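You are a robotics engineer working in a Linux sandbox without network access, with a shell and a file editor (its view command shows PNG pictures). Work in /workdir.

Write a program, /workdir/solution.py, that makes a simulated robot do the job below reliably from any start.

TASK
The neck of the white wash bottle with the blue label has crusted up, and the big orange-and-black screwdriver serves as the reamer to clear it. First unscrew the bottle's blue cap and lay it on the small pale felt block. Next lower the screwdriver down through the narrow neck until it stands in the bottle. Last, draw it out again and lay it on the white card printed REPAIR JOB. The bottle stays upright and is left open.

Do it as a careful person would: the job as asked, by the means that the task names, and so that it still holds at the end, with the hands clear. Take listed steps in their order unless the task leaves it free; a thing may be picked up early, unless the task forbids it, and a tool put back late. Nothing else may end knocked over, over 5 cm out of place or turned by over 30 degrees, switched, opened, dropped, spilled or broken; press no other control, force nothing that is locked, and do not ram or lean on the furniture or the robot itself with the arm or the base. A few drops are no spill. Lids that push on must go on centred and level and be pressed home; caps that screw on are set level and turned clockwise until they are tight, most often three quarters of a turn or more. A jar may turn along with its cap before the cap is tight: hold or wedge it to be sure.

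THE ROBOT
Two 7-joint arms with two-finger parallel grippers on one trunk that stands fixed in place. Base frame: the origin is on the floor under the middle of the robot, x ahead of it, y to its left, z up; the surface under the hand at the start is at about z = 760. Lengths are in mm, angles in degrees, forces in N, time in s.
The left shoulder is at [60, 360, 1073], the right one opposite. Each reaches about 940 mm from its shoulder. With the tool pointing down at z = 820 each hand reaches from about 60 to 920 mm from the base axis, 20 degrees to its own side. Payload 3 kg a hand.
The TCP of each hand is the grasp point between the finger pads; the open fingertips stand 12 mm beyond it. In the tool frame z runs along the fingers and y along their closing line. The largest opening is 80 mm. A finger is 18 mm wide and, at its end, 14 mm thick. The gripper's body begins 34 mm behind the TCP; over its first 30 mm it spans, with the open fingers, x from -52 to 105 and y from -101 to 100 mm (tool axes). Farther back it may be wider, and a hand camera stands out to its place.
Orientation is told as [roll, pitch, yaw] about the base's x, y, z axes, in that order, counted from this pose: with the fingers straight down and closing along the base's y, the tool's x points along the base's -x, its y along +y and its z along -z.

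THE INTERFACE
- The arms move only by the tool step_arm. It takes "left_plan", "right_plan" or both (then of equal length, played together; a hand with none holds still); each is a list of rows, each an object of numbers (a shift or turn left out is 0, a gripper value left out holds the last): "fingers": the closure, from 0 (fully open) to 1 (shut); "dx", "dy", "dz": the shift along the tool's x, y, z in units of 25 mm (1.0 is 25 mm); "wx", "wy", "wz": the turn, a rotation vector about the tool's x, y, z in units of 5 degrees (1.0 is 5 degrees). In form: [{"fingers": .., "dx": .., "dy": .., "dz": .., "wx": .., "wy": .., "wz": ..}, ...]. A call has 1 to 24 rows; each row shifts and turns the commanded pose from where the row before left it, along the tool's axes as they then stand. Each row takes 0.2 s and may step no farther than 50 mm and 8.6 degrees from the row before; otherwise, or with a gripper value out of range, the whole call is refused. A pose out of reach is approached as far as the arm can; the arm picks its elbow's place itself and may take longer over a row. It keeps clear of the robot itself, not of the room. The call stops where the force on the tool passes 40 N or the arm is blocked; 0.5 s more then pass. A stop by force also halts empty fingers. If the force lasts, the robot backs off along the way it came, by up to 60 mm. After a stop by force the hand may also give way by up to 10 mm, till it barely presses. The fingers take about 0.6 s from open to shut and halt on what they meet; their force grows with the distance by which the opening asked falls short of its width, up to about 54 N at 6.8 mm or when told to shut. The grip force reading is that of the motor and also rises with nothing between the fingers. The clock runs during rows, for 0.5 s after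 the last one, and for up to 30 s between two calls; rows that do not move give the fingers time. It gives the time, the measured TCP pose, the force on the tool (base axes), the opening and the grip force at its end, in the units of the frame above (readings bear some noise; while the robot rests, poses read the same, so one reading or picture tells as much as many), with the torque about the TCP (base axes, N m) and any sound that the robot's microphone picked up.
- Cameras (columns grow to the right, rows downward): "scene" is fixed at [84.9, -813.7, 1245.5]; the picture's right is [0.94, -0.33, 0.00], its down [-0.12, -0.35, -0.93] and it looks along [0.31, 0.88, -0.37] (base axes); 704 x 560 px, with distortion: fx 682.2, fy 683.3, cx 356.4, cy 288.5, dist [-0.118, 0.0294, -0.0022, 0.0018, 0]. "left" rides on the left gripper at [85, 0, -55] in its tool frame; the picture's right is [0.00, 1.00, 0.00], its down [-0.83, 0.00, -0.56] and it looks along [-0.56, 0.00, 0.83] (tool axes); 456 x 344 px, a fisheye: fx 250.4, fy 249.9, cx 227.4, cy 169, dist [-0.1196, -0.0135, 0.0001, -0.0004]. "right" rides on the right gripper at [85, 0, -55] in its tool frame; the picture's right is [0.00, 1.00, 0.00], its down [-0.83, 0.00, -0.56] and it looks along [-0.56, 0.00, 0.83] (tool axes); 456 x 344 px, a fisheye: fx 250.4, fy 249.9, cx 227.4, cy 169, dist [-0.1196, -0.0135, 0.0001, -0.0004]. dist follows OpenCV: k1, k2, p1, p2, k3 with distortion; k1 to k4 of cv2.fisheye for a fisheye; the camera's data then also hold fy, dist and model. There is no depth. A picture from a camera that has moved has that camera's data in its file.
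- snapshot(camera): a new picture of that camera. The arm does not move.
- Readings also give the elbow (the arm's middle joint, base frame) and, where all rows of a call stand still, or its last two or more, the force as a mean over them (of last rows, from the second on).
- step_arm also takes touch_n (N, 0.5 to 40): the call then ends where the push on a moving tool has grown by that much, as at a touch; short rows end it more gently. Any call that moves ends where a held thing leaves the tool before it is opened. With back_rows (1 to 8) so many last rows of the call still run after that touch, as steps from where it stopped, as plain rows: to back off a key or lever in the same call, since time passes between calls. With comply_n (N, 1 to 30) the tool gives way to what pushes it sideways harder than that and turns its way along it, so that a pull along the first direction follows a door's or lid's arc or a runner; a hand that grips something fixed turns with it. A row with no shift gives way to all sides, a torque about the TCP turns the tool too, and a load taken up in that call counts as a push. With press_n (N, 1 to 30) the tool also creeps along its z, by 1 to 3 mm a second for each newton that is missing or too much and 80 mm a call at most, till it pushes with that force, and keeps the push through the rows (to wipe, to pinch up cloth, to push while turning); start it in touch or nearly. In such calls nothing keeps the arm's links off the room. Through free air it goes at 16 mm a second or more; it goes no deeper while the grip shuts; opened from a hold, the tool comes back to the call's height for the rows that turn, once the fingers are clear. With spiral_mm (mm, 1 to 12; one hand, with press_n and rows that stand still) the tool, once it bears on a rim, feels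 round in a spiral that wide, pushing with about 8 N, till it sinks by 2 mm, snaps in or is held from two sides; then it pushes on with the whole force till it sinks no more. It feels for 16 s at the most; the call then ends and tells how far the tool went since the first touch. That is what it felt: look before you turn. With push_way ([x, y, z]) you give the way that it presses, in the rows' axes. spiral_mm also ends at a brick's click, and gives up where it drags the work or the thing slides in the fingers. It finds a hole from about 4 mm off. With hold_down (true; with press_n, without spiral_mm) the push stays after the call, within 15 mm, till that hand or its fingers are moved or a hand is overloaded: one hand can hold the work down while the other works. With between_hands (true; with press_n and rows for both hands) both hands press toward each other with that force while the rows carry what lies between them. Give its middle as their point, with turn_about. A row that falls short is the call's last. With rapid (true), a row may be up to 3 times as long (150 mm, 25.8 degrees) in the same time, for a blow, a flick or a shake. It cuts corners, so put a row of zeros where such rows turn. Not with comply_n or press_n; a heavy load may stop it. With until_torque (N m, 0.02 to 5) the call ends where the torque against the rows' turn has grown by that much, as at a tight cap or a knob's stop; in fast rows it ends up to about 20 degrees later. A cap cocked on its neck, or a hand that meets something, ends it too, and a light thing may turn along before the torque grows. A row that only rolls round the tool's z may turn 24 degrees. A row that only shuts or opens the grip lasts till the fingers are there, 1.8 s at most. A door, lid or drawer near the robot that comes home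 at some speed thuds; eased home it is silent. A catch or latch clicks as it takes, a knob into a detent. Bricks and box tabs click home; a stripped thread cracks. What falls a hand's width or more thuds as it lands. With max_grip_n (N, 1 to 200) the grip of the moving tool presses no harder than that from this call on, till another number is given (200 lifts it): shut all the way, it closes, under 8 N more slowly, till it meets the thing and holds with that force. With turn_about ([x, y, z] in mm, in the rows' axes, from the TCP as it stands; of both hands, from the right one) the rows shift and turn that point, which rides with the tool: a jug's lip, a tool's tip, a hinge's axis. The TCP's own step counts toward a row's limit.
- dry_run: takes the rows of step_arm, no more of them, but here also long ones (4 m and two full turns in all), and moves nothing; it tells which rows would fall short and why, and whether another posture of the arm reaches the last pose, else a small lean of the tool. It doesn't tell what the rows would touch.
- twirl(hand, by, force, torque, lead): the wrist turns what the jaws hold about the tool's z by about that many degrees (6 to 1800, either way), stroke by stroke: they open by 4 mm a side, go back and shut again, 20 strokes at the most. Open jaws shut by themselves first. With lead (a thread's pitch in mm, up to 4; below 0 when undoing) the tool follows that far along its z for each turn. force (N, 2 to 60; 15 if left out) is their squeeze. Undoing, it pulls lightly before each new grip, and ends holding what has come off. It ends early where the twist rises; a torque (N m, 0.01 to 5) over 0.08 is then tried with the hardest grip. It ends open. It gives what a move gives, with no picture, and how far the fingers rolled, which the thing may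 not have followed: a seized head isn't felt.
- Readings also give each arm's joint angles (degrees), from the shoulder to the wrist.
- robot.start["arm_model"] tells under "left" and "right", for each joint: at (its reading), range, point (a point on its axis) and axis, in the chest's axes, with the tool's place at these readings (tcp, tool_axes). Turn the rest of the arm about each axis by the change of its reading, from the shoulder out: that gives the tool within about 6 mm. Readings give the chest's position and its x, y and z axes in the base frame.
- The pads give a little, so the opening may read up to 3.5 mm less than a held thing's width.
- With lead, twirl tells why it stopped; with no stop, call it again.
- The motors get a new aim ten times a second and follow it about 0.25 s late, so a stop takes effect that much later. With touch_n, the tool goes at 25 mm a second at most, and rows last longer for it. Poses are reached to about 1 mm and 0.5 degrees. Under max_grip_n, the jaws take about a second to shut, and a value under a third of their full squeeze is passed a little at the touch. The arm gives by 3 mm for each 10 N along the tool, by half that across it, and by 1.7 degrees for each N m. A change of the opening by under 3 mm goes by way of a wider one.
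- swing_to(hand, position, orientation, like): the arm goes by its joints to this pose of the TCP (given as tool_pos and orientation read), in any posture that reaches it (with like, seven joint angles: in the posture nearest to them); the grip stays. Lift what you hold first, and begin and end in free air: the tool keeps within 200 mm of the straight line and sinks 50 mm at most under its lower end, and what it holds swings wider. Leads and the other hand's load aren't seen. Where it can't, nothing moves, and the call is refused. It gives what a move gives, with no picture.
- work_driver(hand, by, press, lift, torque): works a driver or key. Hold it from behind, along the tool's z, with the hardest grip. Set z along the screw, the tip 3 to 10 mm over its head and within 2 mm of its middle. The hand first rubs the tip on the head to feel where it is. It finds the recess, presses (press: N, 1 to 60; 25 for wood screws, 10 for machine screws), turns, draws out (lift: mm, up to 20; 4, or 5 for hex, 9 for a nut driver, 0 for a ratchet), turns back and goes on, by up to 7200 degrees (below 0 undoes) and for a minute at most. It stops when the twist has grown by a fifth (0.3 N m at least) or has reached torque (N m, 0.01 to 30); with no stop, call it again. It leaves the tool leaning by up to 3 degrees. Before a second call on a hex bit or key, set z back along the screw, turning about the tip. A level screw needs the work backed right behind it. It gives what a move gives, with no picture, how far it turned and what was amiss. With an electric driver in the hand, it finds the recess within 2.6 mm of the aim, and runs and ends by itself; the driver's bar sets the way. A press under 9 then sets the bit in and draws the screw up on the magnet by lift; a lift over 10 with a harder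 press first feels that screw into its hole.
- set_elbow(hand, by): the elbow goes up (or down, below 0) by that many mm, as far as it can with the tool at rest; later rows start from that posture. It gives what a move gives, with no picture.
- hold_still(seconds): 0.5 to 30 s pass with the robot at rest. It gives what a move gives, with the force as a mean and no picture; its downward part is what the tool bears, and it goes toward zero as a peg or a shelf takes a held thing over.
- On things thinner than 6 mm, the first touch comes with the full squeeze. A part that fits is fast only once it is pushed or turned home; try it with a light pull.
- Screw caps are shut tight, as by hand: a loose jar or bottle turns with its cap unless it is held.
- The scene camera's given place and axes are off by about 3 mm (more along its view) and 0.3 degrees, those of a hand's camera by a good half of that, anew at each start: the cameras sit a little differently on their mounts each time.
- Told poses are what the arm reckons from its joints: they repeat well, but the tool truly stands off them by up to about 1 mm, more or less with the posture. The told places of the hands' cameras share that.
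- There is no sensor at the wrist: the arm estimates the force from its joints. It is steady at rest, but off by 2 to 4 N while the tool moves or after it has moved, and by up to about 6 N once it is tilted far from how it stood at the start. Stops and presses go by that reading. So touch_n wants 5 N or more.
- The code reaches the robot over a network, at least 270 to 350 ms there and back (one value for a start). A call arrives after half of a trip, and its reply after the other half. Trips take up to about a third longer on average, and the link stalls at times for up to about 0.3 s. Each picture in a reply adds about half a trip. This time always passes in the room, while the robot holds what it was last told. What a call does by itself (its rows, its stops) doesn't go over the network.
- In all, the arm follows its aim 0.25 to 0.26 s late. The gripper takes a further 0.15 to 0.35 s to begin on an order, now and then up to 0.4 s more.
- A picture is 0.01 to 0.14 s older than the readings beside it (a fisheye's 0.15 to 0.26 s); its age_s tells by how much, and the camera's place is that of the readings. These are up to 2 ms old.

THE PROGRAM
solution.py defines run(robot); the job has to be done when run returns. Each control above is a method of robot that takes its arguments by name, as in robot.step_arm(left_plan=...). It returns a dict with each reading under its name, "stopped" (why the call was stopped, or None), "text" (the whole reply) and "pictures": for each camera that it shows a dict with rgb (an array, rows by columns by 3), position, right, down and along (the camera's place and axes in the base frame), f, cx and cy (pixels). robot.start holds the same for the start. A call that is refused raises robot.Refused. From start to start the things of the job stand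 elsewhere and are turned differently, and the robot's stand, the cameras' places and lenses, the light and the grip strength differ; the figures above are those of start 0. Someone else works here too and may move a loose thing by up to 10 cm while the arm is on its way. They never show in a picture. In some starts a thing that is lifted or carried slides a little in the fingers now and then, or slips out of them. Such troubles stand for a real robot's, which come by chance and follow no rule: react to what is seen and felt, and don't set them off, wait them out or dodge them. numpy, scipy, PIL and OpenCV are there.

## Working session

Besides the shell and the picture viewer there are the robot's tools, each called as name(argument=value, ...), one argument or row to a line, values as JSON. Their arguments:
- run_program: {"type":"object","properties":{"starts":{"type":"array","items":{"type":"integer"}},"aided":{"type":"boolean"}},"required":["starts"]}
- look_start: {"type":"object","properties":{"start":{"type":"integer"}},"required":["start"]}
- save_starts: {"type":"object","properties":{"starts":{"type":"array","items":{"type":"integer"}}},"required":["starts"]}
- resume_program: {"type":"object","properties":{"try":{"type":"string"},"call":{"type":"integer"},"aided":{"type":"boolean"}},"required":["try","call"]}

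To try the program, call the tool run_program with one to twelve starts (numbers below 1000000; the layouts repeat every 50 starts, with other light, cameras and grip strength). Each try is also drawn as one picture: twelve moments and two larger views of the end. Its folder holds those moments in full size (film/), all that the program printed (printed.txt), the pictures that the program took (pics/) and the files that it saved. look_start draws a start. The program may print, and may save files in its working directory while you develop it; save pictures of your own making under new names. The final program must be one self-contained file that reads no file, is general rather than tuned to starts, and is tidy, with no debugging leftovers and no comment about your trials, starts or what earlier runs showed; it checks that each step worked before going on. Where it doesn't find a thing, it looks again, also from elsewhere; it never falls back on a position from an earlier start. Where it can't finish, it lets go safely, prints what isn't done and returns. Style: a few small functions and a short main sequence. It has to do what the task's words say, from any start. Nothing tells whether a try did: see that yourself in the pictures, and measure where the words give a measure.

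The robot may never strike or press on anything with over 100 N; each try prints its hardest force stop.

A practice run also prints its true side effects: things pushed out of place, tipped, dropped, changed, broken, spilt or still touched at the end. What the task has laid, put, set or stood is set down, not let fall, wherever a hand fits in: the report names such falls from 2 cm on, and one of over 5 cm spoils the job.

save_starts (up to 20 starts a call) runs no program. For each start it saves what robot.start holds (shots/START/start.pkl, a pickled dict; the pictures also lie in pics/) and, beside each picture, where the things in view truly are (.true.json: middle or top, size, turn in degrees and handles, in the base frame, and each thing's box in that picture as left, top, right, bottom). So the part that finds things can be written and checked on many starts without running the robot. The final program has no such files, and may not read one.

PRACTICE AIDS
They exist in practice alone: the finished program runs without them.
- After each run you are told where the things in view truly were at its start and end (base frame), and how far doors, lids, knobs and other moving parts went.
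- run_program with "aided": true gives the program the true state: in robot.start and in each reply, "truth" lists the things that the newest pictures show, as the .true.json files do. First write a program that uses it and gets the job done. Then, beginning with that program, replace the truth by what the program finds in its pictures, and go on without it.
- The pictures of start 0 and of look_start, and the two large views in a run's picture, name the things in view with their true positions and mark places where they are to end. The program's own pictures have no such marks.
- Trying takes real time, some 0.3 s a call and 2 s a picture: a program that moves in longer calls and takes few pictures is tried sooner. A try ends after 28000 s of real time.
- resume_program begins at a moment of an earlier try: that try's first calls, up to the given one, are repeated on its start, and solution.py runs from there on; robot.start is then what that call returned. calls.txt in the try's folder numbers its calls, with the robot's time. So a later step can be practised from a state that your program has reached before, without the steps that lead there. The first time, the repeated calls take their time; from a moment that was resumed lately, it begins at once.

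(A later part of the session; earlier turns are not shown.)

```bash
cd /workdir; cat src/d_arm.py src/z_dev.py
```

```text
# ---------------------------------------------------------------- planning

class Mishap(Exception):
    """A step did not go as planned; it may be tried again."""


class Blocked(Mishap):
    """No clear way was found for an arm."""


class Load(namedtuple("Load", "name hold")):
    """A thing between the fingers; hold is its pose in the tool's frame."""

    @property
    def width(self):
        return 2 * np.interp(inverse(self.hold)[2, 3], *np.array(OUTLINES[self.name]).T)

    @property
    def by_handle(self):
        return self.width > 20


Plan = namedtuple("Plan", "cost planner choice route postures")
TALLEST = 925.0  # swings pass above everything that may stand on the bench
SPAN = 56  # how far the fingers open round the cap and the screwdriver
HAND_BALLS = box_balls(HAND)


def routes_to(contacts, entry, hover, leave):
    """A route is four tool poses joined by straight lines: entry, hover, contact and exit."""
    offsets = np.stack(np.broadcast_arrays(entry, hover, 0 * place(contacts), leave), -2)
    return pose(offsets) @ contacts[..., None, :, :]


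def waypoints(routes):
    thirds = np.arange(3)[:, None] / 3 * np.diff(place(routes), axis=-2)[..., None, :]
    steps = (pose(thirds) @ routes[..., :-1, None, :, :]).reshape(routes.shape[:-3] + (-1, 4, 4))
    return np.concatenate([steps, routes[..., -1:, :, :]], -3)


def subdivide(postures, step):
    """The postures after the first one, with more between them to keep the steps short."""
    return np.vstack([np.linspace(a, b, int(abs(b - a).max() / step) + 2)[1:]
                      for a, b in zip(postures, postures[1:])])


def crowding(gap):
    return np.where(gap < 3, np.inf, 0.05 * np.maximum(14 - gap, 0) ** 2)


class Planner:
    """Finds moves for one arm that keep clear of the things and of the other arm.

    The fingers and the load may come close to the thing named by onto. The other arm is taken
    to be in the postures beside, or else at its berth.
    """

    def __init__(self, arm, opening, load=None, onto=None, beside=None, floor=BENCH):
        self.arm, self.chain, self.load, self.onto, self.floor = arm, arm.chain, load, onto, floor
        self.fingers, other = box_balls(fingers(opening)), arm.other
        tools, links = other.chain.links(np.atleast_2d(other.berth if beside is None else beside))
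        self.solids = {name: (BOXES.get(name) or OUTLINES[name], at)
                       for name, at in arm.cell.things.items() if name != "card"}
        self.solids.pop(load and load.name, None)
        if other.load:
            self.solids[other.load.name] = (OUTLINES[other.load.name], tools[0] @ other.load.hold)
        self.solids["arm"] = ([(*ball[:3], 0, 0, 0, ball[3] + 10) for ball in np.vstack(links)], pose())
        self.solids.update(enumerate((HAND + fingers(80), tool) for tool in tools))

    def gap(self, points, radii=0, dip=0, ignoring=()):
        """How far each row of balls stays from everything, with the floor lowered by dip."""
        gaps = [distance(*solid, points) for name, solid in self.solids.items() if name not in ignoring]
        return (np.min(gaps + [points[..., 2] - self.floor + dip], 0) - radii).min(-1)

    def hand_gap(self, tools):
        parts = [(HAND_BALLS, 0), (self.fingers, 11, [self.onto])]
        parts += [(round_balls(*self.load), 25, [self.onto])] if self.load else []
        gaps = [self.gap(carry(tools, balls[:, :3]), balls[:, 3], *rest) for balls, *rest in parts]
        lowest = carry(tools, self.fingers[:, :3])[..., 2].min(-1)
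        return np.where(lowest < BENCH + 3, -1, np.min(gaps, 0))

    def link_gap(self, postures, dip=0):
        links = self.chain.links(postures)[1]
        return self.gap(links[..., :3], links[..., 3] + 6, dip)

    def plans(self, routes, costs):
        """Yield plans for those of the routes that the arm can take, the better ones first."""
        reach = length(place(routes[:, 2]) - 207 * axis(routes[:, 2]) - self.chain.points[1])
        rough = costs + np.where(reach > 810, np.inf, np.maximum(reach - 700, 0) / 30)
        for part in np.array_split(np.flatnonzero(np.isfinite(rough)), len(rough) // 500 + 1):
            rough[part] += crowding(self.hand_gap(routes[part, 2]))
        order = np.argsort(rough)[:min(np.isfinite(rough).sum(), 240)]
        for first in range(0, len(order), 24):
            batch = order[first:first + 24]
            stops = waypoints(routes[batch])
            postures, strain = self.follow(stops)
            totals = costs[batch] + crowding(self.hand_gap(stops).min(1)) + strain
            for i in np.argsort(totals)[:np.isfinite(totals).sum()]:
                yield Plan(totals[i], self, batch[i], routes[batch[i]], postures[i, ::3])

    def follow(self, stops, tries=14):
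        """The easiest postures along each row of waypoints, and how hard they are."""
        seeds = RNG.uniform((-90, -30, -70, 60, -150, 20, -170), (90, 60, 70, 160, 150, 150, 80),
                            (len(stops), tries, 7))
        seeds[:, 0], seeds[:, 1] = self.arm.posture, self.arm.rest
        stops = np.repeat(stops, tries, 0)
        posture, _ = self.chain.solve(seeds.reshape(-1, 7), stops[:, 6], 25, relax=0.4)
        posture, _ = self.chain.solve(posture, stops[:, 0])
        postures, fine = [], True
        for goals in stops.swapaxes(0, 1):
            posture, reached = self.chain.solve(posture, goals, 3)
            postures, fine = postures + [posture], fine & reached
        postures = np.stack(postures, 1)
        gaps = self.link_gap(postures.reshape(-1, 7)).reshape(len(stops), -1).min(1)
        strain = (crowding(gaps) + np.maximum(60 - gaps, 0) / 40
                  + crowding(self.chain.leeway(postures).min(1))
                  + length(postures[:, 0] - self.arm.posture) / 150
                  + length((postures[:, 6] - self.arm.rest) * (1, 1, 1, 0, 0.5, 0, 0)) / 100
                  + abs(np.diff(postures, axis=1)).max((1, 2)) / 15)
        strain = np.where(fine, strain, np.inf).reshape(-1, tries)
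        return postures[strain.argmin(1) + tries * np.arange(len(strain))], strain.min(1)

    def way(self, goal):
        """Postures to swing through, from the present one to the goal."""
        ends, rest = np.array([self.arm.posture, goal]), self.arm.rest
        tools, outward = self.chain.forward(ends)[0], np.sign(self.chain.points[1, 1])
        steps = (shift(z=120), shift(y=200 * outward), shift(y=100 * outward, z=100))
        aside = np.array([self.chain.solve(ends, step @ tools, 10)[0] for step in steps])
        ways = [[via for via in vias if via is not None] for vias in
                product([None, *aside[:, 0]], [None, rest], [None, *aside[:, 1]])]
        detours = (aside[0].mean(0) + rest) / 2 + RNG.normal(0, 35, (60, 7))
        ways += [[via] for via in np.clip(detours, self.chain.low + 10, self.chain.high - 10)]
        ways = sorted(([ends[0], *way, goal] for way in ways),
                      key=lambda way: length(np.diff(way, axis=0)).sum())

        def gaps(postures):
            return np.minimum(self.hand_gap(self.chain.forward(postures)[0]),
                              self.link_gap(postures, 50))

        at_ends = gaps(ends) - 3
        for way in ways:
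            postures = subdivide(way, 3)
            wanted = (at_ends + length(postures[:, None] - ends) / 2).min(1)
            if (gaps(postures) >= np.minimum(wanted, 25)).all():
                return subdivide(way, 70)
        raise Blocked(f"there is no clear way for the {self.arm.name} arm")

    def viewpoints(self, targets, far, tilts, bearing=0, ignoring=()):
        """Yield plans that give the camera, tilted from straight down, a view of the targets."""
        yaw, tilt, back = combinations(range(0, 360, 20), tilts, (far, 1.2 * far))
        cameras = pose(np.mean(targets, 0)) @ turn(z=yaw + bearing) @ turn(y=tilt) @ DOWN
        cameras = cameras @ shift(z=-back)
        share = np.linspace(0.1, 1, 30)[:, None, None]
        rays = share * place(cameras)[:, None, None] + (1 - share) * np.array(targets)
        hidden = self.gap(rays.reshape(len(rays), -1, 3), 0, 0, ignoring) < 4
        costs = 3 * np.sin(np.radians(yaw)) ** 2 + abs(abs(tilt) - abs(tilts[0])) / 10 + back / 50
        tools = cameras @ inverse(SIGHT)
        costs[hidden | (place(tools)[:, 2] < TALLEST + 40)] = np.inf
        return self.plans(routes_to(tools, 0, 0, 0), costs)


def cheapest(plans, what):
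    plans = [plan for plan in plans if plan]
    if not plans:
        raise Blocked(f"there is no way to {what}")
    return min(plans, key=lambda plan: plan[0])


# ---------------------------------------------------------------- the robot

class Arm:
    def __init__(self, cell, name):
        self.cell, self.name, start = cell, name, cell.robot.start
        self.chain = Chain(start["arm_model"][name], np.array(start["chest position"]))
        self.rest = np.array([-15, -25, 0, 115, 0, 85, 0.0])
        self.load, self.way_out = None, []

    @property
    def other(self):
        return next(arm for arm in self.cell.arms if arm is not self)

    @property
    def pose(self):
        rotation = Rotation.from_euler("xyz", self.read("orientation"), degrees=True).as_matrix()
        return pose(self.read("tool_pos"), rotation) @ DOWN

    @property
    def posture(self):
        return self.read("joint angles")

    @property
    def berth(self):
        """Where the arm waits while the other one works; a load is not carried about for that."""
        return self.posture if self.load else self.rest

    @property
    def opening(self):
        return float(self.read("gripper_width"))

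    def read(self, what):
        return np.array(self.cell.reading[f"{self.name}_{what}"], float)

    def look(self):
        reply = self.cell.robot.snapshot(camera=self.name)
        keep(self, reply)  # DEV
        return View(reply["pictures"][self.name], self.cell.things.get("bath"))

    def command(self, rows, **options):
        for first in range(0, len(rows), 24):
            plan = {f"{self.name}_plan": rows[first:first + 24]}
            self.cell.reading = self.cell.robot.step_arm(**plan, **options)
            if self.cell.reading["stopped"]:
                break
        return self.cell.reading["stopped"]

    def slide(self, goal, step=30, **options):
        """Move the tool in a straight line; with touch_n, tell whether it touched something."""
        change = inverse(self.pose) @ goal
        spin = rotation_vector(change)
        if length(place(change)) < 0.8 and length(spin) < 0.4:
            return False
        count = int(max(length(place(change)) / step, length(spin) / 6)) + 1
        rows = [np.r_[place(change) @ turn(*spin * k / count)[:3, :3] / 25, spin / 5] / count
                for k in range(count)]
        keys = ("dx", "dy", "dz", "wx", "wy", "wz")
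        stopped = self.command([dict(zip(keys, map(float, row))) for row in rows], **options)
        miss = inverse(self.pose) @ goal
        log('slide', self, goal, miss, stopped)  # DEV
        self.check_load()
        if stopped and "force" in stopped and "touch_n" in options:
            return True
        if stopped or length(place(miss)) > 5 or length(rotation_vector(miss)) > 2.5:
            raise Mishap(f"the {self.name} hand fell short: {stopped or 'out of reach'}")
        return False

    def swing(self, goal):
        if abs(goal - self.posture).max() < 5:
            return
        planner = Planner(self, self.opening, self.load, beside=self.other.posture, floor=TALLEST)
        for posture in planner.way(goal):
            tool = self.chain.forward([posture])[0][0]
            angles = Rotation.from_matrix((tool @ DOWN)[:3, :3]).as_euler("xyz", degrees=True)
            try:
                self.cell.reading = self.cell.robot.swing_to(
                    hand=self.name, position=place(tool).tolist(), orientation=angles.tolist(),
                    like=posture.tolist())
            except self.cell.robot.Refused as refusal:
                log('refused', self, refusal)  # DEV
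                raise Blocked(f"the {self.name} arm cannot swing: {refusal}") from None
            log('swing', self, tool, posture, self.cell.reading["stopped"])  # DEV
            self.check_load()
            if self.cell.reading["stopped"]:
                raise Mishap(f"the {self.name} arm stopped: {self.cell.reading['stopped']}")

    def swing_alone(self, goal):
        """Swing to the goal and send the other arm to its berth, in whichever order is clear."""
        self.other.leave()
        there, away = (self, goal), (self.other, self.other.berth)
        for moves in ([away, there], [there, away], [(self, self.rest), away, there]):
            try:
                for arm, posture in moves:
                    arm.swing(posture)
                return
            except Blocked:
                continue
        raise Blocked("the arms cannot get past each other")

    def enter(self, plan, alone=True):
        log('enter', self, plan)  # DEV
        self.leave()
        (self.swing_alone if alone else self.swing)(plan.postures[0])
        self.way_out = [plan.route[0]]

    def leave(self):
        while self.way_out:
            self.slide(self.way_out.pop())

    def open(self, opening):
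        self.load = None
        if abs(self.opening - opening) > 3:
            self.command([{"fingers": 1 - opening / 80}])

    def holds(self, width):
        return 0.8 * width - 3.6 < self.opening < width + 7

    def grip(self, width, force):
        opening = self.opening
        self.command([{"fingers": 1}], max_grip_n=force)
        log('grip', self.name, self.opening)  # DEV
        if not self.holds(width):
            self.open(opening)
            raise Mishap(f"the {self.name} hand did not get its grip")

    def check_load(self):
        if self.load and not self.holds(self.load.width):
            name, self.load = self.load.name, None
            raise Mishap(f"the {name} slipped out of the {self.name} hand")


SURVEY = [(-210, (260, 70, -100, -290)), (-250, (440, 340, 165, -15, -195, -385)),
          (-120, (430, 160, -130, -420)), (110, (300, 0, -300))]  # spots round the bath
SUMMITS = {"bottle": 150, "block": 15}


class Cell:
    """The robot, where things were last seen, and the states of those that are still trusted."""

    def __init__(self, robot):
        self.robot, self.reading = robot, robot.start
        self.things, self.states, self.first_views = {"stand": pose()}, {}, {}
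        self.arms = [Arm(self, "left"), Arm(self, "right")]

    def carrier(self, name):
        return next((arm for arm in self.arms if arm.load and arm.load.name == name), None)

    def doubt(self, *names):
        for name in names:
            self.states.pop(name, None)
            self.first_views.pop(name, None)

    def find(self, name, views, low, high):
        fit = recognise(name, views, low, high, self.things.get(name))
        if fit:
            self.things[name], self.states[name] = fit
            self.first_views.setdefault(name, views[-1])
        if fit and fit[1] == "standing":
            self.things["bottle"], self.states["bottle"] = shift(*place(fit[0])[:2], BENCH), "open"
        return fit

    def see(self, name, view):
        """Look for a thing near its last place. The lean of a standing one needs two views."""
        views = [self.first_views[name], view] if self.states.get(name) == "standing" else [view]
        if not self.find(name, views, place(self.things[name]) - 130, place(self.things[name]) + 130):
            self.doubt(name)

    def confirm(self, name, view):
        self.see(name, view)
        if name not in self.states:
            raise Mishap(f"the {name} is not to be seen where it was")

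    def view_of(self, spot, far, tilts):
        """A picture of a spot from the hand that is better placed for it, an empty one if possible."""
        plans = [next(Planner(arm, 80, arm.load).viewpoints([spot], far, tilts), None)
                 for arm in self.arms]
        empty = [plan for plan in plans if plan and not plan.planner.load]
        plan = cheapest(empty or plans, "look at the bench")
        plan.planner.arm.enter(plan)
        return plan.planner.arm.look()

    def search(self, names, spots, region, far, tilts):
        """Look at spot after spot until all the named things are found in the region."""
        views = []
        for spot in spots:
            try:
                views.append(self.view_of(spot, far, tilts))
            except Blocked:
                log('search blocked', spot)  # DEV
                continue
            names = [name for name in names if not self.find(name, views, *region)]
            if not names:
                return
        raise Mishap("cannot find the " + " or the ".join(names))

    def need(self, *names):
        """Search for those of the things that are neither trusted nor carried."""
        if "bath" not in self.states:
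            spots = [(x, y, 880) for y in (200, 0, 400) for x in (590, 830, 700)]
            self.search(["bath"], spots, ((380, -250), (1050, 450)), 360, (-15, -30, -45))
        names = [name for name in names if name not in self.states and not self.carrier(name)]
        if names:
            bath = place(self.things["bath"])
            spots = [place(self.things[name]) + (0, 0, SUMMITS.get(name, 0))
                     for name in names if name in self.things]
            spots += [bath + (x, y, 15) for x, ys in SURVEY for y in ys]
            self.search(names, spots, (bath - (330, 620, 0), bath + (240, 620, 0)), 320,
                        (-10, -25, 10, -40))


import pickle as _pickle, time as _time
_KEPT = []
_T0 = _time.process_time()
def _f(x):
    if isinstance(x, Arm): return x.name[0].upper()
    if isinstance(x, np.ndarray) and x.shape == (4, 4): return '[%.1f %.1f %.1f | %s]' % (*place(x), ' '.join('%.0f' % a for a in rotation_vector(x)))
    if isinstance(x, np.ndarray): return '[' + ' '.join('%.0f' % a for a in x) + ']'
    if isinstance(x, (float, np.floating)): return '%.2f' % x
    return str(x)
_LOG = []
def log(kind, *a):
    if kind == 'slide':
        arm, goal, miss, stopped = a
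        a = (arm, place(goal), 'miss', length(place(miss)), length(rotation_vector(miss)), arm.posture, 'F', arm.read('wrist_force'), stopped or '')
    if kind == 'swing':
        arm, tool, posture, stopped = a
        a = (arm, place(tool), arm.posture, 'off', abs(arm.posture - posture).max(), stopped or '')
    if kind == 'enter':
        arm, plan = a
        a = (arm, 'cost', plan.cost, plan.route[2], 'gap', plan.planner.hand_gap(waypoints(plan.route)).min(), 'links', plan.planner.link_gap(plan.postures).min(), plan.postures[2])
    if kind == 'gauge':
        arm, found, score = a
        a = (arm, found, score, 'hold', inverse(arm.pose) @ found, 'was', arm.load.hold)
    _LOG.append('%5.1f %s %s' % (_time.process_time() - _T0, kind, ' '.join(map(_f, a))))
    with open('log.txt', 'a') as f: f.write(_LOG[-1] + '\n')
_NAMES = dict(bottle='board wash bottle', cap='blue bottle cap', block='felt polishing block', driver='cross screwdriver', card='index card', bath='steel ultrasonic bath')
_TRUE = {}
def keep(arm, reply):
    truth = {t['name']: t for t in reply.get('truth') or []}
    _TRUE.update({n: truth[k] for n, k in _NAMES.items() if k in truth})
    _KEPT.append(dict(cam=arm.name, pic=dict(reply['pictures'][arm.name]), now={k: v for k, v in arm.cell.reading.items() if k not in ('pictures', 'truth')},
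                      truth={n: truth[k] for n, k in _NAMES.items() if k in truth}, true_all=dict(_TRUE), things=dict(arm.cell.things), states=dict(arm.cell.states),
                      loads={a.name: a.load and tuple(a.load) for a in arm.cell.arms}, asked=[]))
    log('look', len(_KEPT) - 1, arm, 't', arm.cell.reading['t'])
def true_fit(name, T):
    t = T[name]; at = shift(*t['centre'][:2], BENCH)
    if name == 'bottle':
        shut = 'cap' not in T or length(np.subtract(T['cap']['centre'], t['centre']) - (0, 0, 74)) < 6
        return at, 'shut' if shut else 'open'
    if name == 'cap': return (at @ shift(z=25), 'on block') if t['centre'][2] > 785 else (at, 'on bench')
    if name == 'bath': return at, 'shut'
    if name == 'driver' and t['centre'][2] > 880:
        h, b = np.array(t['handles'][0]), np.array([*T['bottle']['centre'][:2], 917]); d = (b - h) / length(b - h)
        return pose(b) @ turn(*np.degrees(np.cross(-UP, d))) @ DOWN, 'standing'
    at = at @ turn(z=t['yaw'])
    return (at @ LYING if name == 'driver' else at), 'lying'
def aid(kind, name, found):
    _KEPT[-1]['asked'].append((kind, name, found))
    t = _KEPT[-1]['truth'].get(name)
    if t: log('   true', {k: v for k, v in t.items() if k != 'name'})
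    return 1.0 if t else 0
_recognise = recognise
def recognise(name, views, low, high, last):
    fit = _recognise(name, views, low, high, last)
    _KEPT[-1]['asked'].append(('confirm' if high[0] - low[0] < 270 else 'search', name, fit))
    if name not in _KEPT[-1]['truth']: return fit
    at, state = true_fit(name, _TRUE)
    if fit and length(place(fit[0]) - place(at)) < 8 and fit[1] == state: log('   err', np.round(place(fit[0]) - place(at), 1).tolist())
    elif fit or high[0] - low[0] < 270: log('   WRONG', name, at, state, _TRUE[name])
    return fit
_run, _print = run, print
def print(*a):
    log('PRINT', *a); _print(*a)
def run(robot):
    try: _run(robot)
    finally: _pickle.dump(_KEPT, open('shots.pkl', 'wb'))
```

```bash
cd /workdir; cat runs/018_start71/log.txt | cut -c1-220; cat dev/lg.sh; cat dev/ed.py
```

```text
  0.7 enter L cost 7.81 [567.3 200.0 1155.0 | -0 -167 -0] gap 388.94 links 73.16 [10 3 6 101 3 89 16]
  0.8 swing R [476 -472 1278] [-14 -25 -0 115 0 85 -0] off 0.60 
  0.8 swing L [567 200 1155] [10 3 6 101 3 89 16] off 0.18 
  0.8 look 0 L t 4.30
  1.0 recognise bath 1.33 shut [628.4 72.2 760.0 | 0 0 0] 1
  1.0    err [-1.6, 2.2, 0.0]
  1.6 enter L cost 6.92 [426.7 332.2 1011.6 | -0 -162 -0] gap 197.82 links 73.05 [-6 -16 9 143 4 71 1]
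  1.6 slide L [567 200 1155] miss 1.15 0.22 [10 3 6 100 3 89 16] F [-0 2 -0] 
  1.7 swing L [427 332 1012] [-5 -16 9 143 4 71 1] off 0.40 
  1.7 look 1 L t 9.10
  1.9 recognise bottle 0.67 open [510.7 500.3 760.0 | -0 -0 -135] 1
  2.6 recognise block 1.23 lying [401.5 143.3 760.0 | 0 0 108] 1
  2.6    err [-1.5, 4.3, 0.0]
  4.2 recognise driver 1.03 lying [469.0 153.1 773.0 | -72 -71 -68] 1
  4.2    err [-1.0, 3.1, 0.0]
  6.1 recognise card 0.71 lying [385.6 -115.5 760.0 | 0 0 89] 1
  6.7 enter L cost 6.95 [426.7 142.2 1011.6 | -0 -162 -0] gap 174.17 links 73.14 [4 -8 22 134 12 70 21]
  6.7 swing L [427 142 1012] [5 -8 21 134 12 70 21] off 1.04 
  6.7 look 2 L t 16.90
  7.5 recognise bottle 1.13 shut [420.1 -5.5 760.0 | 0 0 0] 2
  7.5    err [-0.9, 2.5, 0.0]
 11.3 recognise card 1.11 lying [384.9 -115.8 760.0 | 0 0 89] 2
 11.3    err [-0.1, 4.2, 0.0]
 13.4 enter R cost 4.92 [414.1 -5.5 822.2 | 129 -0 125] gap 9.48 links 53.20 [69 34 -3 138 -112 84 -6]
 13.4 slide L [427 142 1012] miss 1.30 0.41 [6 -8 22 134 11 70 21] F [-0 1 1] 
 13.5 swing L [476 471 1278] [-14 -25 -0 115 -0 85 0] off 0.60 
 13.5 swing R [463 -249 1092] [31 -12 5 135 -46 86 -12] off 1.36 
 13.5 swing R [284 -6 987] [70 0 16 155 -92 87 -25] off 8.03 
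 13.5 look 3 R t 33.10
 13.7 recognise bottle 2.15 shut [420.9 -8.8 760.0 | 0 0 0] 1
 13.7    err [-0.1, -0.8, 0.0]
 13.7 slide R [360 -9 822] miss 0.94 0.46 [71 33 3 142 -106 88 -5] F [3 2 1] 
 13.7 enter L cost 1.00 [420.1 -5.5 919.5 | -47 -174 -0] gap 12.81 links 66.18 [17 8 29 134 -6 39 20]
 13.7 swing L [420 -6 1029] [13 -4 32 129 2 55 14] off 3.11 
 13.7 look 4 L t 41.00
 13.9 recognise bottle 2.45 shut [420.7 -5.4 760.0 | 0 0 0] 1
 13.9    err [-0.3, 2.6, 0.0]
 13.9 slide R [360 -5 822] miss 0.30 0.38 [71 34 3 142 -106 88 -5] F [4 3 -1] 
 13.9 look 5 L t 42.60
 14.0 recognise bottle 2.47 shut [421.0 -5.4 760.0 | 0 0 0] 1
 14.0    err [-0.0, 2.6, 0.0]
 14.0 slide R [379 -5 822] miss 0.82 0.22 [70 34 2 141 -109 87 -6] F [2 2 -0] 
 14.0 look 6 L t 44.50
 14.2 recognise bottle 2.45 shut [421.0 -5.3 760.0 | 0 0 0] 1
 14.2    err [-0.0, 2.7, 0.0]
 14.2 slide R [397 -5 822] miss 1.00 0.20 [69 34 0 140 -111 86 -6] F [2 3 -0] 
 14.2 look 7 L t 46.50
 14.4 recognise bottle 2.44 shut [420.9 -5.4 760.0 | 0 0 0] 1
 14.4    err [-0.1, 2.6, 0.0]
 14.4 slide R [415 -5 822] miss 0.98 0.60 [68 35 -1 138 -112 85 -6] F [2 4 0] 
 14.4 grip right 59.10
 14.4 slide L [421 -5 980] miss 0.93 0.30 [13 1 32 132 -1 47 16] F [-1 1 -1] 
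 14.4 look 8 L t 51.60
 14.6 recognise bottle 2.52 shut [421.1 -2.8 760.0 | 0 0 0] 1
 14.6    err [0.1, 3.2, 0.0]
 14.6 slide L [421 -3 980] miss 1.10 0.35 [13 1 32 132 -1 47 15] F [-0 -1 -1] 
 14.6 slide L [421 -3 920] miss 1.05 0.58 [14 8 31 134 -7 39 21] F [-1 1 -0] 
 14.6 grip left 30.60
 14.7 twirl 1.9, 1287.0]
chest position: [0.0, -0.1, 1073.0]
chest axes: [[1.0, 0.0, 0.0], [0.0, 1.0, 0.0], [0.0, 0.0, 1.0]]
fingers rolled: -441.0
strokes: 5
stopped: it has come off its thread and is still held 30.40
 14.7 slide L [422 -5 999] miss 1.46 0.10 [-8 -1 53 131 2 50 95] F [-0 1 0] 
 14.7 slide R [360 -5 822] miss 0.40 0.13 [71 33 3 142 -106 88 -5] F [4 2 0] 
 14.7 slide R [284 -6 987] miss 0.55 0.16 [75 0 12 155 -93 87 -24] F [3 3 0] 
 14.7 look 9 L t 110.40
 14.8 recognise bottle 2.65 open [419.4 -5.5 760.0 | -0 -0 -90] 1
 14.8    err [-1.6, 0.5, 0.0]
 15.1 enter L cost 1.32 [401.5 143.3 799.5 | 73 -165 0] gap 20.14 links 73.04 [15 13 14 154 -14 13 91]
 16.4 swing L [401 143 970] [15 -17 18 152 7 44 75] off 0.75 
 16.5 swing R [308 -43 1182] [31 -32 42 141 -50 78 -22] off 0.13 
 16.5 swing R [476 -472 1278] [-14 -25 -1 115 -0 85 0] off 0.60 
 16.5 look 10 L t 120.10
 16.7 recognise block 2.34 lying [400.1 139.7 760.0 | 0 0 108] 1
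 16.7    err [-2.9, 0.7, 0.0]
 16.7 slide L [400 140 874] miss 0.54 0.47 [13 -1 20 156 2 26 80] F [-1 2 -0] 
 16.7 slide L [400 140 806] miss 0.77 0.16 [15 12 15 154 -12 14 90] F [-1 1 1] 
 16.7 slide L [400 140 786] miss 12.31 0.16 [16 14 14 154 -14 13 91] F [-0 1 0] stopped in row 8 (left hand): the force on the tool changed by as much as was asked; the commanded pose now lies on the row's line, as far a
 16.7 lower left True -0.70
 16.7 slide L [400 140 890] miss 0.68 0.24 [14 -4 20 155 3 29 80] F [-0 1 -3] 
 16.7 look 11 L t 131.90
 16.9 recognise cap 2.67 on block [397.6 139.1 785.0 | 0 0 0] 1
 16.9    err [-2.4, 0.1, 0.0]
 16.9 done open_bottle 131.90
 19.8 enter L cost 6.34 [463.7 93.1 777.1 | -124 -124 -7] gap 7.00 links 60.00 [13 26 18 135 -31 26 -32]
 19.8 slide L [401 143 970] miss 0.61 0.18 [15 -16 18 152 7 44 75] F [-0 0 -3] 
 19.8 swing L [433 118 969] [14 -8 20 144 -0 46 12] off 3.04 
 19.8 swing L [464 93 967] [17 -1 18 136 -6 49 -51] off 9.88 
 19.8 look 12 L t 141.90
 20.2 recognise driver 1.95 lying [471.6 150.5 773.0 | -72 -71 -68] 1
 20.2    err [1.6, 0.5, 0.0]
 20.2 slide L [467 91 857] miss 0.69 0.20 [18 14 16 137 -16 34 -43] F [0 1 -2] 
 20.2 look 13 L t 144.50
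 20.5 recognise driver 1.79 lying [472.1 151.8 773.0 | -72 -71 -68] 1
 20.5    err [2.1, 1.8, 0.0]
 20.6 slide L [466 92 857] miss 0.82 0.52 [17 14 16 137 -15 34 -44] F [-0 -1 -1] 
 20.6 slide L [466 92 777] miss 1.37 0.12 [21 26 11 135 -24 25 -37] F [1 0 1] 
 20.6 grip left 32.70
 20.6 slide L [466 92 967] miss 1.01 0.15 [16 -1 19 135 -6 49 -52] F [-1 1 -2] 
 21.6 enter L cost 1.76 [420.1 -4.8 977.2 | 110 45 -94] gap 39.81 links 72.87 [10 23 13 120 64 92 -144]
 21.7 swing L [465 92 1087] [16 -10 18 126 -2 66 -56] off 1.13 
 21.7 swing L [412 49 1069] [18 -1 10 122 33 84 -92] off 6.44 
 21.7 swing L [420 -5 1142] [14 7 8 117 68 103 -129] off 6.09 
 21.7 enter R cost 6.26 [532.9 -119.0 1037.3 | -38 -91 -34] gap 65.19 links 72.80 [-5 30 13 101 54 110 43]
 21.7 swing R [533 -119 1037] [-5 30 13 101 54 110 43] off 0.32 
 21.7 slide L [420 -5 1099] miss 0.32 0.14 [9 11 14 119 66 100 -133] F [3 1 1] 
 21.7 look 14 R t 164.20
 21.9 recognise bottle 2.41 open [418.6 -3.5 760.0 | 0 0 -45] 1
 21.9    err [-2.4, 2.5, 0.0]
 21.9 look 15 L t 164.20
 22.0 gauge L [421.7 -4.2 1038.5 | 162 71 4] 0.47 hold [60.0 1.0 8.0 | -5 82 1] was [59.3 0.0 10.4 | 0 81 0]
 22.0    true {'centre': [424.0, -2.0, 1041.0], 'size': [204.0, 34.0, 31.0], 'yaw': 37.0, 'tilt': 85, 'foot_top_z': [938.0, 1144.0], 'handles': [[420.0, -5.0, 1097.0]]}
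 22.0 slide L [422 -7 1099] miss 0.73 0.19 [9 13 14 116 65 103 -128] F [1 1 0] 
 22.0 look 16 R t 166.50
 22.1 recognise bottle 2.40 open [418.8 -3.8 760.0 | 0 0 -45] 1
 22.1    err [-2.2, 2.2, 0.0]
 22.1 look 17 L t 166.50
 22.2 gauge L [421.4 -6.3 1038.3 | 161 71 2] 0.48 hold [61.1 3.4 7.9 | -10 82 2] was [60.0 1.0 8.0 | -5 82 1]
 22.2    true {'centre': [422.0, -3.0, 1041.0], 'size': [204.0, 34.0, 31.0], 'yaw': 87.0, 'tilt': 87, 'foot_top_z': [937.0, 1144.0], 'handles': [[422.0, -8.0, 1097.0]]}
 22.2 slide L [423 -9 1101] miss 1.30 0.21 [9 15 14 113 64 104 -124] F [1 1 1] 
 22.2 slide L [423 -9 985] miss 77.78 0.25 [10 19 14 114 62 102 -128] F [2 1 -0] stopped in row 9 (left hand): the force on the tool changed by as much as was asked; the commanded pose now lies on the row's line, as far 
 22.2 lower left True 83.78
 22.2 PRINT While trying to stand the screwdriver in the bottle: the driver did not come to rest where it should.
 22.2 slide L [423 -9 1101] miss 0.57 0.39 [9 16 15 113 63 105 -124] F [1 1 -1] 
 22.2 slide L [420 -5 1142] miss 0.63 0.28 [8 7 14 118 68 102 -128] F [2 1 -1] 
 22.9 enter R cost 8.31 [331.3 -4.9 1129.5 | 170 -0 59] gap 32.69 links 72.75 [33 -33 27 147 -26 44 -106]
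 23.3 swing R [476 -472 1278] [-15 -25 0 115 0 85 0] off 0.30 
 23.3 swing R [477 -223 1265] [11 -30 11 124 -11 72 -58] off 0.62 
 23.3 swing R [331 -5 1249] [35 -35 23 133 -21 59 -116] off 0.20 
 23.3 swing R [331 -5 1129] [33 -32 26 147 -26 44 -105] off 0.73 
 23.3 look 18 R t 184.30
 23.5 recognise bottle 1.85 open [420.8 -6.8 760.0 | 0 0 180] 1
 23.5    err [-0.2, -0.8, 0.0]
 24.3 enter L cost 1.05 [424.2 -10.8 978.5 | 111 49 -103] gap 36.65 links 72.75 [10 28 14 114 60 97 -134]
 24.4 swing R [331 -5 1250] [36 -35 22 133 -22 60 -116] off 0.66 
 24.4 swing R [477 -223 1265] [10 -30 11 124 -11 72 -58] off 0.27 
 24.4 swing R [476 -472 1278] [-14 -25 -1 115 -0 85 0] off 0.80 
 24.4 swing L [424 -11 1144] [8 12 15 112 66 107 -120] off 0.32 
 24.4 enter R cost 6.21 [456.7 -104.5 1118.0 | -133 92 32] gap 14.29 links 73.05 [-2 -17 23 131 36 70 -104]
 24.5 swing R [507 -276 1196] [-7 -21 10 123 18 77 -52] off 0.92 
 24.5 swing R [457 -104 1118] [-2 -17 23 131 36 70 -104] off 0.34 
 24.5 slide L [424 -11 1101] miss 0.38 0.34 [9 15 15 113 64 104 -124] F [2 1 1] 
 24.5 look 19 R t 199.30
 24.6 recognise bottle 2.45 open [418.8 -6.4 760.0 | -0 -0 -90] 1
 24.6    err [-2.2, -0.4, 0.0]
 24.6 look 20 L t 199.30
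 24.7 gauge L [418.3 -7.1 1042.5 | -161 -60 3] 0.52 hold [57.9 1.7 9.9 | -0 83 -1] was [61.1 3.4 7.9 | -10 82 2]
 24.7    true {'centre': [422.0, -3.0, 1042.0], 'size': [204.0, 34.0, 31.0], 'yaw': 105.0, 'tilt': 87, 'foot_top_z': [938.0, 1147.0], 'handles': [[424.0, -11.0, 1098.0]]}
 24.7 slide L [420 -4 1098] miss 0.47 0.42 [8 12 15 118 67 102 -133] F [2 0 0] 
 24.7 look 21 R t 201.80
 24.9 recognise bottle 2.50 open [418.7 -6.5 760.0 | -0 -0 -90] 1
 24.9    err [-2.3, -0.5, 0.0]
 24.9 look 22 L t 201.80
 25.0 gauge L [418.6 -7.4 1039.3 | 165 72 -0] 0.56 hold [57.9 1.8 10.6 | -3 83 -3] was [57.9 1.7 9.9 | -0 83 -1]
 25.0    true {'centre': [423.0, -2.0, 1039.0], 'size': [204.0, 34.0, 31.0], 'yaw': 33.0, 'tilt': 87, 'foot_top_z': [936.0, 1142.0], 'handles': [[420.0, -4.0, 1095.0]]}
 25.0 slide L [420 -4 1098] miss 0.98 0.45 [8 14 15 116 65 103 -133] F [2 2 2] 
 25.0 slide L [420 -4 982] miss 0.99 0.23 [9 26 15 117 61 96 -143] F [2 1 2] 
 25.0 slide L [420 -4 963] miss 13.26 0.23 [9 26 15 117 61 95 -143] F [1 1 3] stopped in row 7 (left hand): the force on the tool changed by as much as was asked; the commanded pose now lies on the row's line, as far alo
 25.0 lower left True 0.26
 25.0 slide L [458 29 976] miss 0.78 0.09 [6 29 13 111 57 99 -143] F [2 -1 0] 
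 25.0 look 23 R t 216.60
 25.4 recognise driver 1.94 standing [416.0 -3.3 917.0 | -164 68 9] 1
 25.4    err [-5.0, 2.7, 0.0]
 25.4 done stand_driver 216.60
 27.5 enter R cost 4.97 [420.1 -7.3 966.7 | -45 -76 -47] gap 12.05 links 72.87 [-1 25 21 129 77 92 31]
 27.5 slide L [424 -11 1144] miss 0.74 0.27 [7 12 17 111 65 107 -120] F [1 2 -1] 
 27.6 swing L [500 210 1169] [-2 -6 6 113 32 96 -60] off 2.60 
 27.6 swing L [476 471 1278] [-15 -25 -0 115 -0 85 0] off 0.20 
 27.6 swing R [451 -99 1072] [-5 -5 21 128 47 81 -56] off 0.75 
 27.6 swing R [455 -95 1049] [-7 7 18 126 59 92 -9] off 0.19 
 27.7 swing R [475 -102 1037] [-9 19 16 124 70 104 39] off 0.56 
 27.7 look 24 R t 234.90
 28.5 recognise driver 2.04 standing [417.0 -3.2 917.0 | -165 68 8] 2
 28.5    err [-4.0, 2.8, 0.0]
 28.5 slide R [451 -58 967] miss 0.44 0.42 [-4 26 17 126 72 96 32] F [4 1 2] 
 28.5 look 25 R t 237.70
 29.5 recognise driver 2.22 standing [417.4 -3.7 917.0 | -165 69 8] 2
 29.5    err [-3.6, 2.3, 0.0]
 29.5 slide R [451 -58 967] miss 0.52 0.32 [-4 25 17 126 71 95 33] F [3 1 2] 
 29.6 slide R [421 -6 967] miss 0.36 0.35 [-0 24 21 129 77 90 32] F [3 2 1] 
 29.6 grip right 30.10
 29.6 slide R [431 -12 1101] miss 0.92 0.17 [-3 8 22 129 81 98 46] F [3 2 -1] 
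 29.8 enter R cost 4.73 [362.1 -138.1 777.6 | 68 -166 1] gap 16.50 links 73.01 [30 15 5 158 -10 8 -1]
 29.9 swing R [431 -12 1221] [-4 -4 21 126 86 103 60] off 1.02 
 29.9 swing R [360 -75 1027] [12 -12 15 142 45 74 24] off 0.21 
 29.9 swing R [362 -138 968] [29 -21 8 157 4 45 -11] off 0.71 
 29.9 look 26 R t 253.60
 30.1 recognise card 1.84 lying [382.1 -119.0 760.0 | 0 0 90] 1
 30.1    err [-2.9, 1.0, 0.0]
 30.1 slide R [359 -142 858] miss 0.96 0.25 [27 -3 9 161 0 22 -9] F [0 -0 1] 
 30.1 slide R [359 -142 784] miss 1.13 0.25 [29 13 5 159 -10 9 -2] F [-1 1 1] 
 30.2 slide R [359 -142 765] miss 15.21 0.42 [29 14 5 158 -10 8 -2] F [-1 -0 3] stopped in row 5 (right hand): the force on the tool changed by as much as was asked; the commanded pose now lies on the row's line, as far 
 30.2 lower right True 2.18
 30.2 slide R [359 -142 878] miss 0.47 0.18 [26 -7 11 161 3 27 -11] F [-1 0 -1] 
 30.2 look 27 R t 264.90
 30.6 recognise driver 2.33 lying [396.9 -107.8 773.0 | -104 -43 -99] 1
 30.6    err [0.9, -1.8, 0.0]
 31.0 recognise card 1.44 lying [381.8 -119.7 760.0 | 0 0 90] 1
 31.0    err [-3.2, 0.3, 0.0]
 31.0 done lay_driver 264.90
 31.7 enter L cost 7.29 [425.7 -3.7 1146.6 | -0 -162 -0] gap 213.67 links 73.17 [10 1 30 105 11 88 39]
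 31.7 slide R [362 -138 968] miss 0.72 0.14 [27 -21 10 157 5 45 -12] F [1 -0 -0] 
 31.7 swing R [476 -472 1278] [-14 -25 -1 115 -0 85 -0] off 0.70 
 31.8 swing L [426 -4 1147] [10 1 31 105 11 88 39] off 0.70 
 31.8 look 28 L t 272.90
 32.0 recognise bottle 1.91 open [420.6 -3.6 760.0 | 0 0 180] 1
 32.0    err [-0.4, 2.4, 0.0]
 32.1 recognise cap 2.20 on block [398.6 142.1 785.0 | 0 0 0] 1
 32.1    err [-1.4, 3.1, 0.0]
 33.2 recognise driver 1.93 lying [396.7 -107.2 773.0 | -104 -43 -98] 1
 33.2    err [0.7, -1.2, 0.0]
 34.4 recognise card 1.49 lying [384.6 -115.8 760.0 | 0 0 92] 1
 34.4    err [-0.4, 4.2, 0.0]
 34.4 done look_over 272.90
 34.4 slide L [426 -4 1147] miss 1.20 0.67 [9 0 31 105 12 88 38] F [-1 2 0] 
 34.5 swing L [476 471 1278] [-13 -25 -1 115 -1 85 1] off 1.90 
 34.5 done stand_down 279.70
 34.5 PRINT Done.
#!/bin/bash
# summary of runs
for d in /workdir/runs/$1*; do echo "== ${d##*/} $(grep -c ' look ' $d/log.txt) looks, $(grep ' done ' $d/log.txt | awk '{printf "%s ", $4}')"; grep -h -E "PRINT|WRONG|refused|blocked" $d/log.txt | grep -v "PRINT Done" | cut -c1-${2:-200}; grep -h -A12 Traceback $d/printed.txt; done
def sub(fn,a,b):
    s=open(fn).read(); assert s.count(a)==1,(fn,a,s.count(a)); open(fn,'w').write(s.replace(a,b))
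def cut(fn,a,b,new):
    s=open(fn).read(); i=s.index(a); j=s.index(b,i); open(fn,'w').write(s[:i]+new+s[j:])
A,B,C,D,E,Z=['/workdir/src/'+n+'.py' for n in 'a_geometry b_vision c_solids d_arm e_job z_dev'.split()]
```

```bash
cd /workdir; grep -n -E "PRINT|WRONG|recognise|look|refused|grip|lower" runs/018_start104/log.txt | cut -c1-200 | sed -n 25,140p
```

```text
54: 18.1 recognise bottle 2.53 shut [392.2 74.0 760.0 | 0 0 0] 1
58: 18.1 grip right 30.70
68: 18.2 look 9 R t 91.90
69: 18.4 recognise bottle 2.65 open [394.5 77.8 760.0 | 0 0 90] 1
77: 19.0 look 10 R t 103.10
78: 19.2 recognise block 1.44 lying [378.0 -21.3 760.0 | 0 0 135] 1
83: 19.2 lower right True -0.50
85: 19.2 look 11 R t 114.30
86: 19.4 recognise cap 2.73 on block [378.4 -24.2 785.0 | 0 0 0] 1
94: 21.7 look 12 L t 127.60
95: 22.1 recognise driver 2.20 lying [471.5 148.9 773.0 | -72 -71 -68] 1
98: 22.2 look 13 L t 130.10
99: 22.5 recognise driver 1.83 lying [471.3 151.2 773.0 | -72 -71 -68] 1
103: 22.6 grip left 25.90
105: 22.7 PRINT While trying to stand the screwdriver in the bottle: the driver slipped out of the left hand.
109: 23.2 look 14 L t 146.60
110: 24.5 recognise driver 2.04 lying [473.2 152.2 773.0 | -68 -74 -64] 1
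115: 28.3 look 15 L t 156.10
116: 28.7 recognise driver 2.28 lying [474.2 153.3 773.0 | -68 -74 -64] 1
119: 28.8 look 16 L t 158.60
120: 29.3 recognise driver 1.69 lying [473.4 157.8 773.0 | -67 -74 -64] 1
124: 29.4 grip left 0.00
125: 29.4 PRINT While trying to stand the screwdriver in the bottle: the left hand did not get its grip.
131: 30.0 look 17 L t 175.80
132: 31.4 recognise driver 1.26 lying [484.4 63.1 773.0 | -68 -74 -65] 1
140: 40.0 look 18 R t 199.30
141: 40.4 recognise driver 1.93 lying [484.2 61.0 773.0 | -68 -73 -65] 1
144: 41.3 look 19 R t 202.50
145: 41.6 recognise driver 1.74 lying [484.3 61.6 773.0 | -68 -74 -65] 1
149: 42.4 grip right 32.00
155: 43.2 look 20 L t 220.90
156: 43.4 recognise bottle 1.54 open [395.7 75.6 760.0 | 0 0 180] 1
170: 44.5 look 21 L t 241.80
171: 44.6 recognise bottle 2.45 open [394.7 73.0 760.0 | 0 0 90] 1
173: 44.6 look 22 R t 241.80
177: 44.7 look 23 L t 243.90
178: 44.9 recognise bottle 2.48 open [394.8 73.0 760.0 | 0 0 90] 1
180: 44.9 look 24 R t 243.90
186: 45.0 lower right True -1.73
188: 45.0 look 25 L t 259.10
189: 45.4 recognise driver 2.08 standing [396.0 72.5 917.0 | 164 68 5] 1
199: 47.8 look 26 R t 276.00
200: 48.6 recognise driver 2.11 standing [398.0 75.7 917.0 | -178 -0 -9] 2
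203: 48.7 look 27 R t 278.70
204: 49.6 recognise driver 2.14 standing [398.2 75.7 917.0 | 166 69 9] 2
207: 49.6 grip right 33.00
210: 52.3 refused L it found no way there; nothing moved
214: 52.9 look 28 L t 292.40
215: 54.7 recognise card 0.68 lying [458.2 587.3 760.0 | -0 -0 -91] 1
218: 55.4 look 29 L t 297.20
219: 58.8 recognise card 1.93 lying [386.7 -110.1 760.0 | 0 0 90] 2
220: 58.8    WRONG card [385.0 -120.0 760.0 | 0 0 90] lying {'name': 'index card', 'centre': [385.0, -120.0, 761.0], 'size': [127.0, 76.0, 2.0], 'yaw': 90.0, 'tilt': 0, 'foot_top_z': [760.0, 762.0]}
225: 59.3 look 30 R t 307.90
226: 59.6 recognise card 0.87 lying [383.4 -121.9 760.0 | 0 0 92] 1
227: 59.6    WRONG card [385.0 -120.0 760.0 | 0 0 90] lying {'name': 'index card', 'centre': [385.0, -120.0, 761.0], 'size': [127.0, 76.0, 2.0], 'yaw': 90.0, 'tilt': 0, 'foot_top_z': [760.0, 762.0]}
228: 59.6 PRINT While trying to draw the screwdriver out and lay it on the card: the card is not to be seen where it was.
231: 60.1 look 31 L t 311.80
232: 61.6 recognise card 2.17 lying [386.2 -118.2 760.0 | 0 0 89] 1
236: 62.0 look 32 R t 317.40
237: 62.4 recognise card 1.60 lying [382.0 -121.7 760.0 | 0 0 90] 1
242: 62.4 lower right True 2.08
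244: 62.4 look 33 R t 328.50
245: 62.8 recognise driver 1.99 lying [390.5 -108.8 773.0 | -94 -54 -89] 1
247: 63.1 recognise card 1.61 lying [382.2 -120.9 760.0 | 0 0 88] 1
254: 63.8 look 34 L t 336.50
255: 64.0 recognise bottle 1.66 open [396.8 77.6 760.0 | 0 0 180] 1
257: 64.2 recognise cap 2.10 on block [379.3 -18.7 785.0 | 0 0 0] 1
259: 65.6 recognise driver 1.77 lying [393.9 -102.6 773.0 | -93 -54 -88] 1
261: 67.2 recognise card 1.41 lying [386.9 -115.8 760.0 | 0 0 90] 1
263: 67.2 done look_over 336.50
267: 67.2 PRINT Done.
```

```bash
cd /workdir; cat dev/sh.py; cat dev/mv.py; sed -n 14,75p runs/018_start103/log.txt | cut -c1-200
```

```text
import sys,pickle; sys.path.insert(0,'/workdir/dev')
from vis import *
import glob
run=sys.argv[1]; d=glob.glob(f'/workdir/runs/{run}*')[0] if not run.startswith('/') else run
sh=pickle.load(open(d+'/shots.pkl','rb'))
idx=[int(a) for a in sys.argv[2:]] or range(len(sh))
ims=[]
for i in idx:
    im=sh[i]['pic']['rgb'].copy(); cv2.putText(im,str(i)+sh[i]['cam'][0],(3,18),0,.6,(255,255,0),2); ims.append(im)
mosaic(ims,min(3,len(ims)) if len(ims)<10 else 4,'/workdir/dev/o.png')
import sys,pickle,glob,numpy as np
for d in sorted(glob.glob('/workdir/runs/'+sys.argv[1]+'*')):
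    try: sh=pickle.load(open(d+'/shots.pkl','rb'))
    except Exception: continue
    last={}; o=[]
    for i,s in enumerate(sh):
        for n,t in s['truth'].items():
            c=np.array(t['centre'])
            if n in last and n in('bottle','block','card') and (np.linalg.norm(c-last[n][0])>3.5 or abs((t['yaw']-last[n][1]+180)%360-180)>6): o.append(f"{n}@{i} {(c-last[n][0]).astype(int).tolist()} {t['yaw']-last[n][1]:.0f}deg")
            if n in last and n in('driver','cap') and c[2]<800 and last[n][0][2]<800 and np.linalg.norm(c-last[n][0])>3.5: o.append(f"{n}@{i} {(c-last[n][0]).astype(int).tolist()} {t['yaw']-last[n][1]:.0f}deg")
            last[n]=(c,t['yaw'])
    print(d.split('/')[-1],'; '.join(o))
  4.1    err [1.1, 0.5, 0.0]
  6.0 recognise card 0.71 lying [316.9 -42.2 760.0 | 0 0 97] 1
  6.6 enter L cost 7.04 [381.1 136.9 1011.6 | -0 -162 -0] gap 174.17 links 73.31 [9 -15 21 141 15 70 22]
  6.7 swing L [381 137 1012] [10 -14 20 141 15 70 22] off 0.98 
  6.7 look 2 L t 16.00
  7.4 recognise bottle 1.35 shut [349.3 155.2 760.0 | 0 0 0] 2
  7.4    err [1.3, -0.8, 0.0]
 11.0 recognise card 1.22 lying [315.8 -41.2 760.0 | 0 0 97] 2
 11.0    err [2.8, -0.2, 0.0]
 14.0 enter L cost 6.45 [343.7 153.1 822.2 | -119 -21 -114] gap 9.48 links 53.35 [92 32 -18 152 -84 78 2]
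 14.1 swing L [302 -55 1134] [38 -14 33 127 -34 72 7] off 1.04 
 14.1 swing L [221 109 987] [99 -4 -1 160 -63 99 -21] off 5.03 
 14.1 look 3 L t 28.90
 14.2 recognise bottle 2.03 shut [346.1 156.5 760.0 | 0 0 0] 1
 14.2    err [-1.9, 0.5, 0.0]
 14.2 slide L [289 136 822] miss 0.83 0.41 [92 31 -8 152 -75 84 1] F [-1 -3 2] 
 14.2 enter R cost 2.88 [349.3 155.2 919.5 | 47 -174 0] gap 12.81 links 20.25 [6 33 59 116 -37 52 55]
 14.3 swing R [555 -160 1103] [2 -0 25 113 -13 74 24] off 10.12 
 14.3 swing R [349 155 1030] [-2 23 69 112 -25 62 48] off 1.47 
 14.3 look 4 R t 38.80
 14.5 recognise bottle 2.35 shut [349.9 153.6 760.0 | 0 0 0] 1
 14.5    err [1.9, -2.4, 0.0]
 14.5 slide L [293 133 822] miss 0.75 0.46 [92 31 -9 151 -75 83 1] F [-0 -2 2] 
 14.5 look 5 R t 40.50
 14.6 recognise bottle 2.37 shut [349.7 153.8 760.0 | 0 0 0] 1
 14.6    err [1.7, -2.2, 0.0]
 14.6 slide L [310 139 822] miss 0.30 0.20 [90 31 -10 152 -79 82 1] F [-1 -2 1] 
 14.6 look 6 R t 42.30
 14.8 recognise bottle 2.36 shut [349.7 153.9 760.0 | 0 0 0] 1
 14.8    err [1.7, -2.1, 0.0]
 14.8 slide L [327 146 822] miss 0.81 0.32 [89 31 -12 152 -82 81 2] F [-1 -2 2] 
 14.8 look 7 R t 44.10
 15.0 recognise bottle 2.35 shut [349.8 153.6 760.0 | 0 0 0] 1
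 15.0    err [1.8, -2.4, 0.0]
 15.0 slide L [344 152 822] miss 0.50 0.23 [87 31 -14 152 -85 81 2] F [-1 -3 1] 
 15.0 grip left 59.20
 15.0 slide R [350 154 980] miss 1.87 0.32 [2 27 63 114 -29 57 50] F [-1 -1 -0] 
 15.0 look 8 R t 50.30
 15.2 recognise bottle 2.48 shut [351.8 151.1 760.0 | 0 0 0] 1
 15.2    err [2.8, -1.9, 0.0]
 15.2 slide R [352 151 980] miss 0.77 0.45 [1 26 64 115 -28 56 49] F [-1 -0 -1] 
 15.2 slide R [352 151 920] miss 0.95 0.37 [6 32 58 116 -36 51 54] F [1 -0 -1] 
 15.2 grip right 30.60
 15.3 twirl .0, 1239.8]
chest position: [-0.1, -0.0, 1073.2]
chest axes: [[1.0, 0.0, 0.0], [0.0, 1.0, 0.0], [0.0, 0.0, 1.0]]
fingers rolled: -441.0
strokes: 4
stopped: it has come off its thread and is still held 30.40
 15.3 slide R [349 153 998] miss 0.49 0.00 [-10 51 86 111 -54 74 -197] F [0 -0 -1] 
 15.3 slide L [292 133 822] miss 0.68 0.39 [91 30 -8 152 -76 84 1] F [0 -3 1] 
 15.3 slide L [221 109 987] miss 0.69 0.22 [96 -4 2 160 -63 99 -22] F [0 -3 0] 
 15.3 look 9 R t 95.00
 15.4 recognise bottle 1.47 open [346.8 140.3 760.0 | 0 0 90] 1
 15.4    err [-0.2, -1.7, 0.0]
 15.7 enter R cost 1.85 [309.2 335.2 799.5 | -117 -137 -0] gap 38.50 links 66.58 [39 67 48 73 -51 61 -187]
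 17.0 refused R it found no way there; nothing moved
 17.0 swing R [523 -30 1015] [-20 24 67 112 -42 74 -149] off 1.30 
 17.1 swing R [598 -262 1140] [-34 -2 54 113 -32 74 -101] off 2.10 
 17.1 swing R [521 -447 1328] [-42 -29 34 114 -22 74 -52] off 0.95 
 17.1 swing R [476 -472 1278] [-14 -25 -0 115 -0 85 0] off 0.50 
 17.1 swing L [387 218 1066] [40 -14 1 137 -32 92 -10] off 0.35 
```

```bash
cd /workdir; python dev/sh.py 018_start103 3 4 7 8 9 10; python dev/mv.py 018; ls runs/018_start103 runs/018_start103/film
```

```text
018_start100 
018_start101 
018_start103 bottle@9 [-2, -11, 0] 3deg
018_start104 driver@14 [3, 2, 0] 6deg; driver@17 [11, -93, 0] -1deg
018_start105 driver@15 [55, 25, 0] 3deg
018_start106 
018_start71 
018_start72 
018_start79 
018_start80 bottle@9 [0, 0, 0] 7deg
018_start83 driver@16 [71, -26, 0] -8deg; driver@19 [-91, 15, 0] 18deg
018_start84 driver@15 [-1, 77, 0] -5deg
runs/018_start103:
calls.txt
film
film.png
log.txt
pics
printed.txt
shots.pkl
solution.py

runs/018_start103/film:
00_0s.png
01_16s.png
02_36s.png
03_48s.png
04_89s.png
05_109s.png
06_126s.png
07_157s.png
08_176s.png
09_196s.png
10_234s.png
11_250s.png
```

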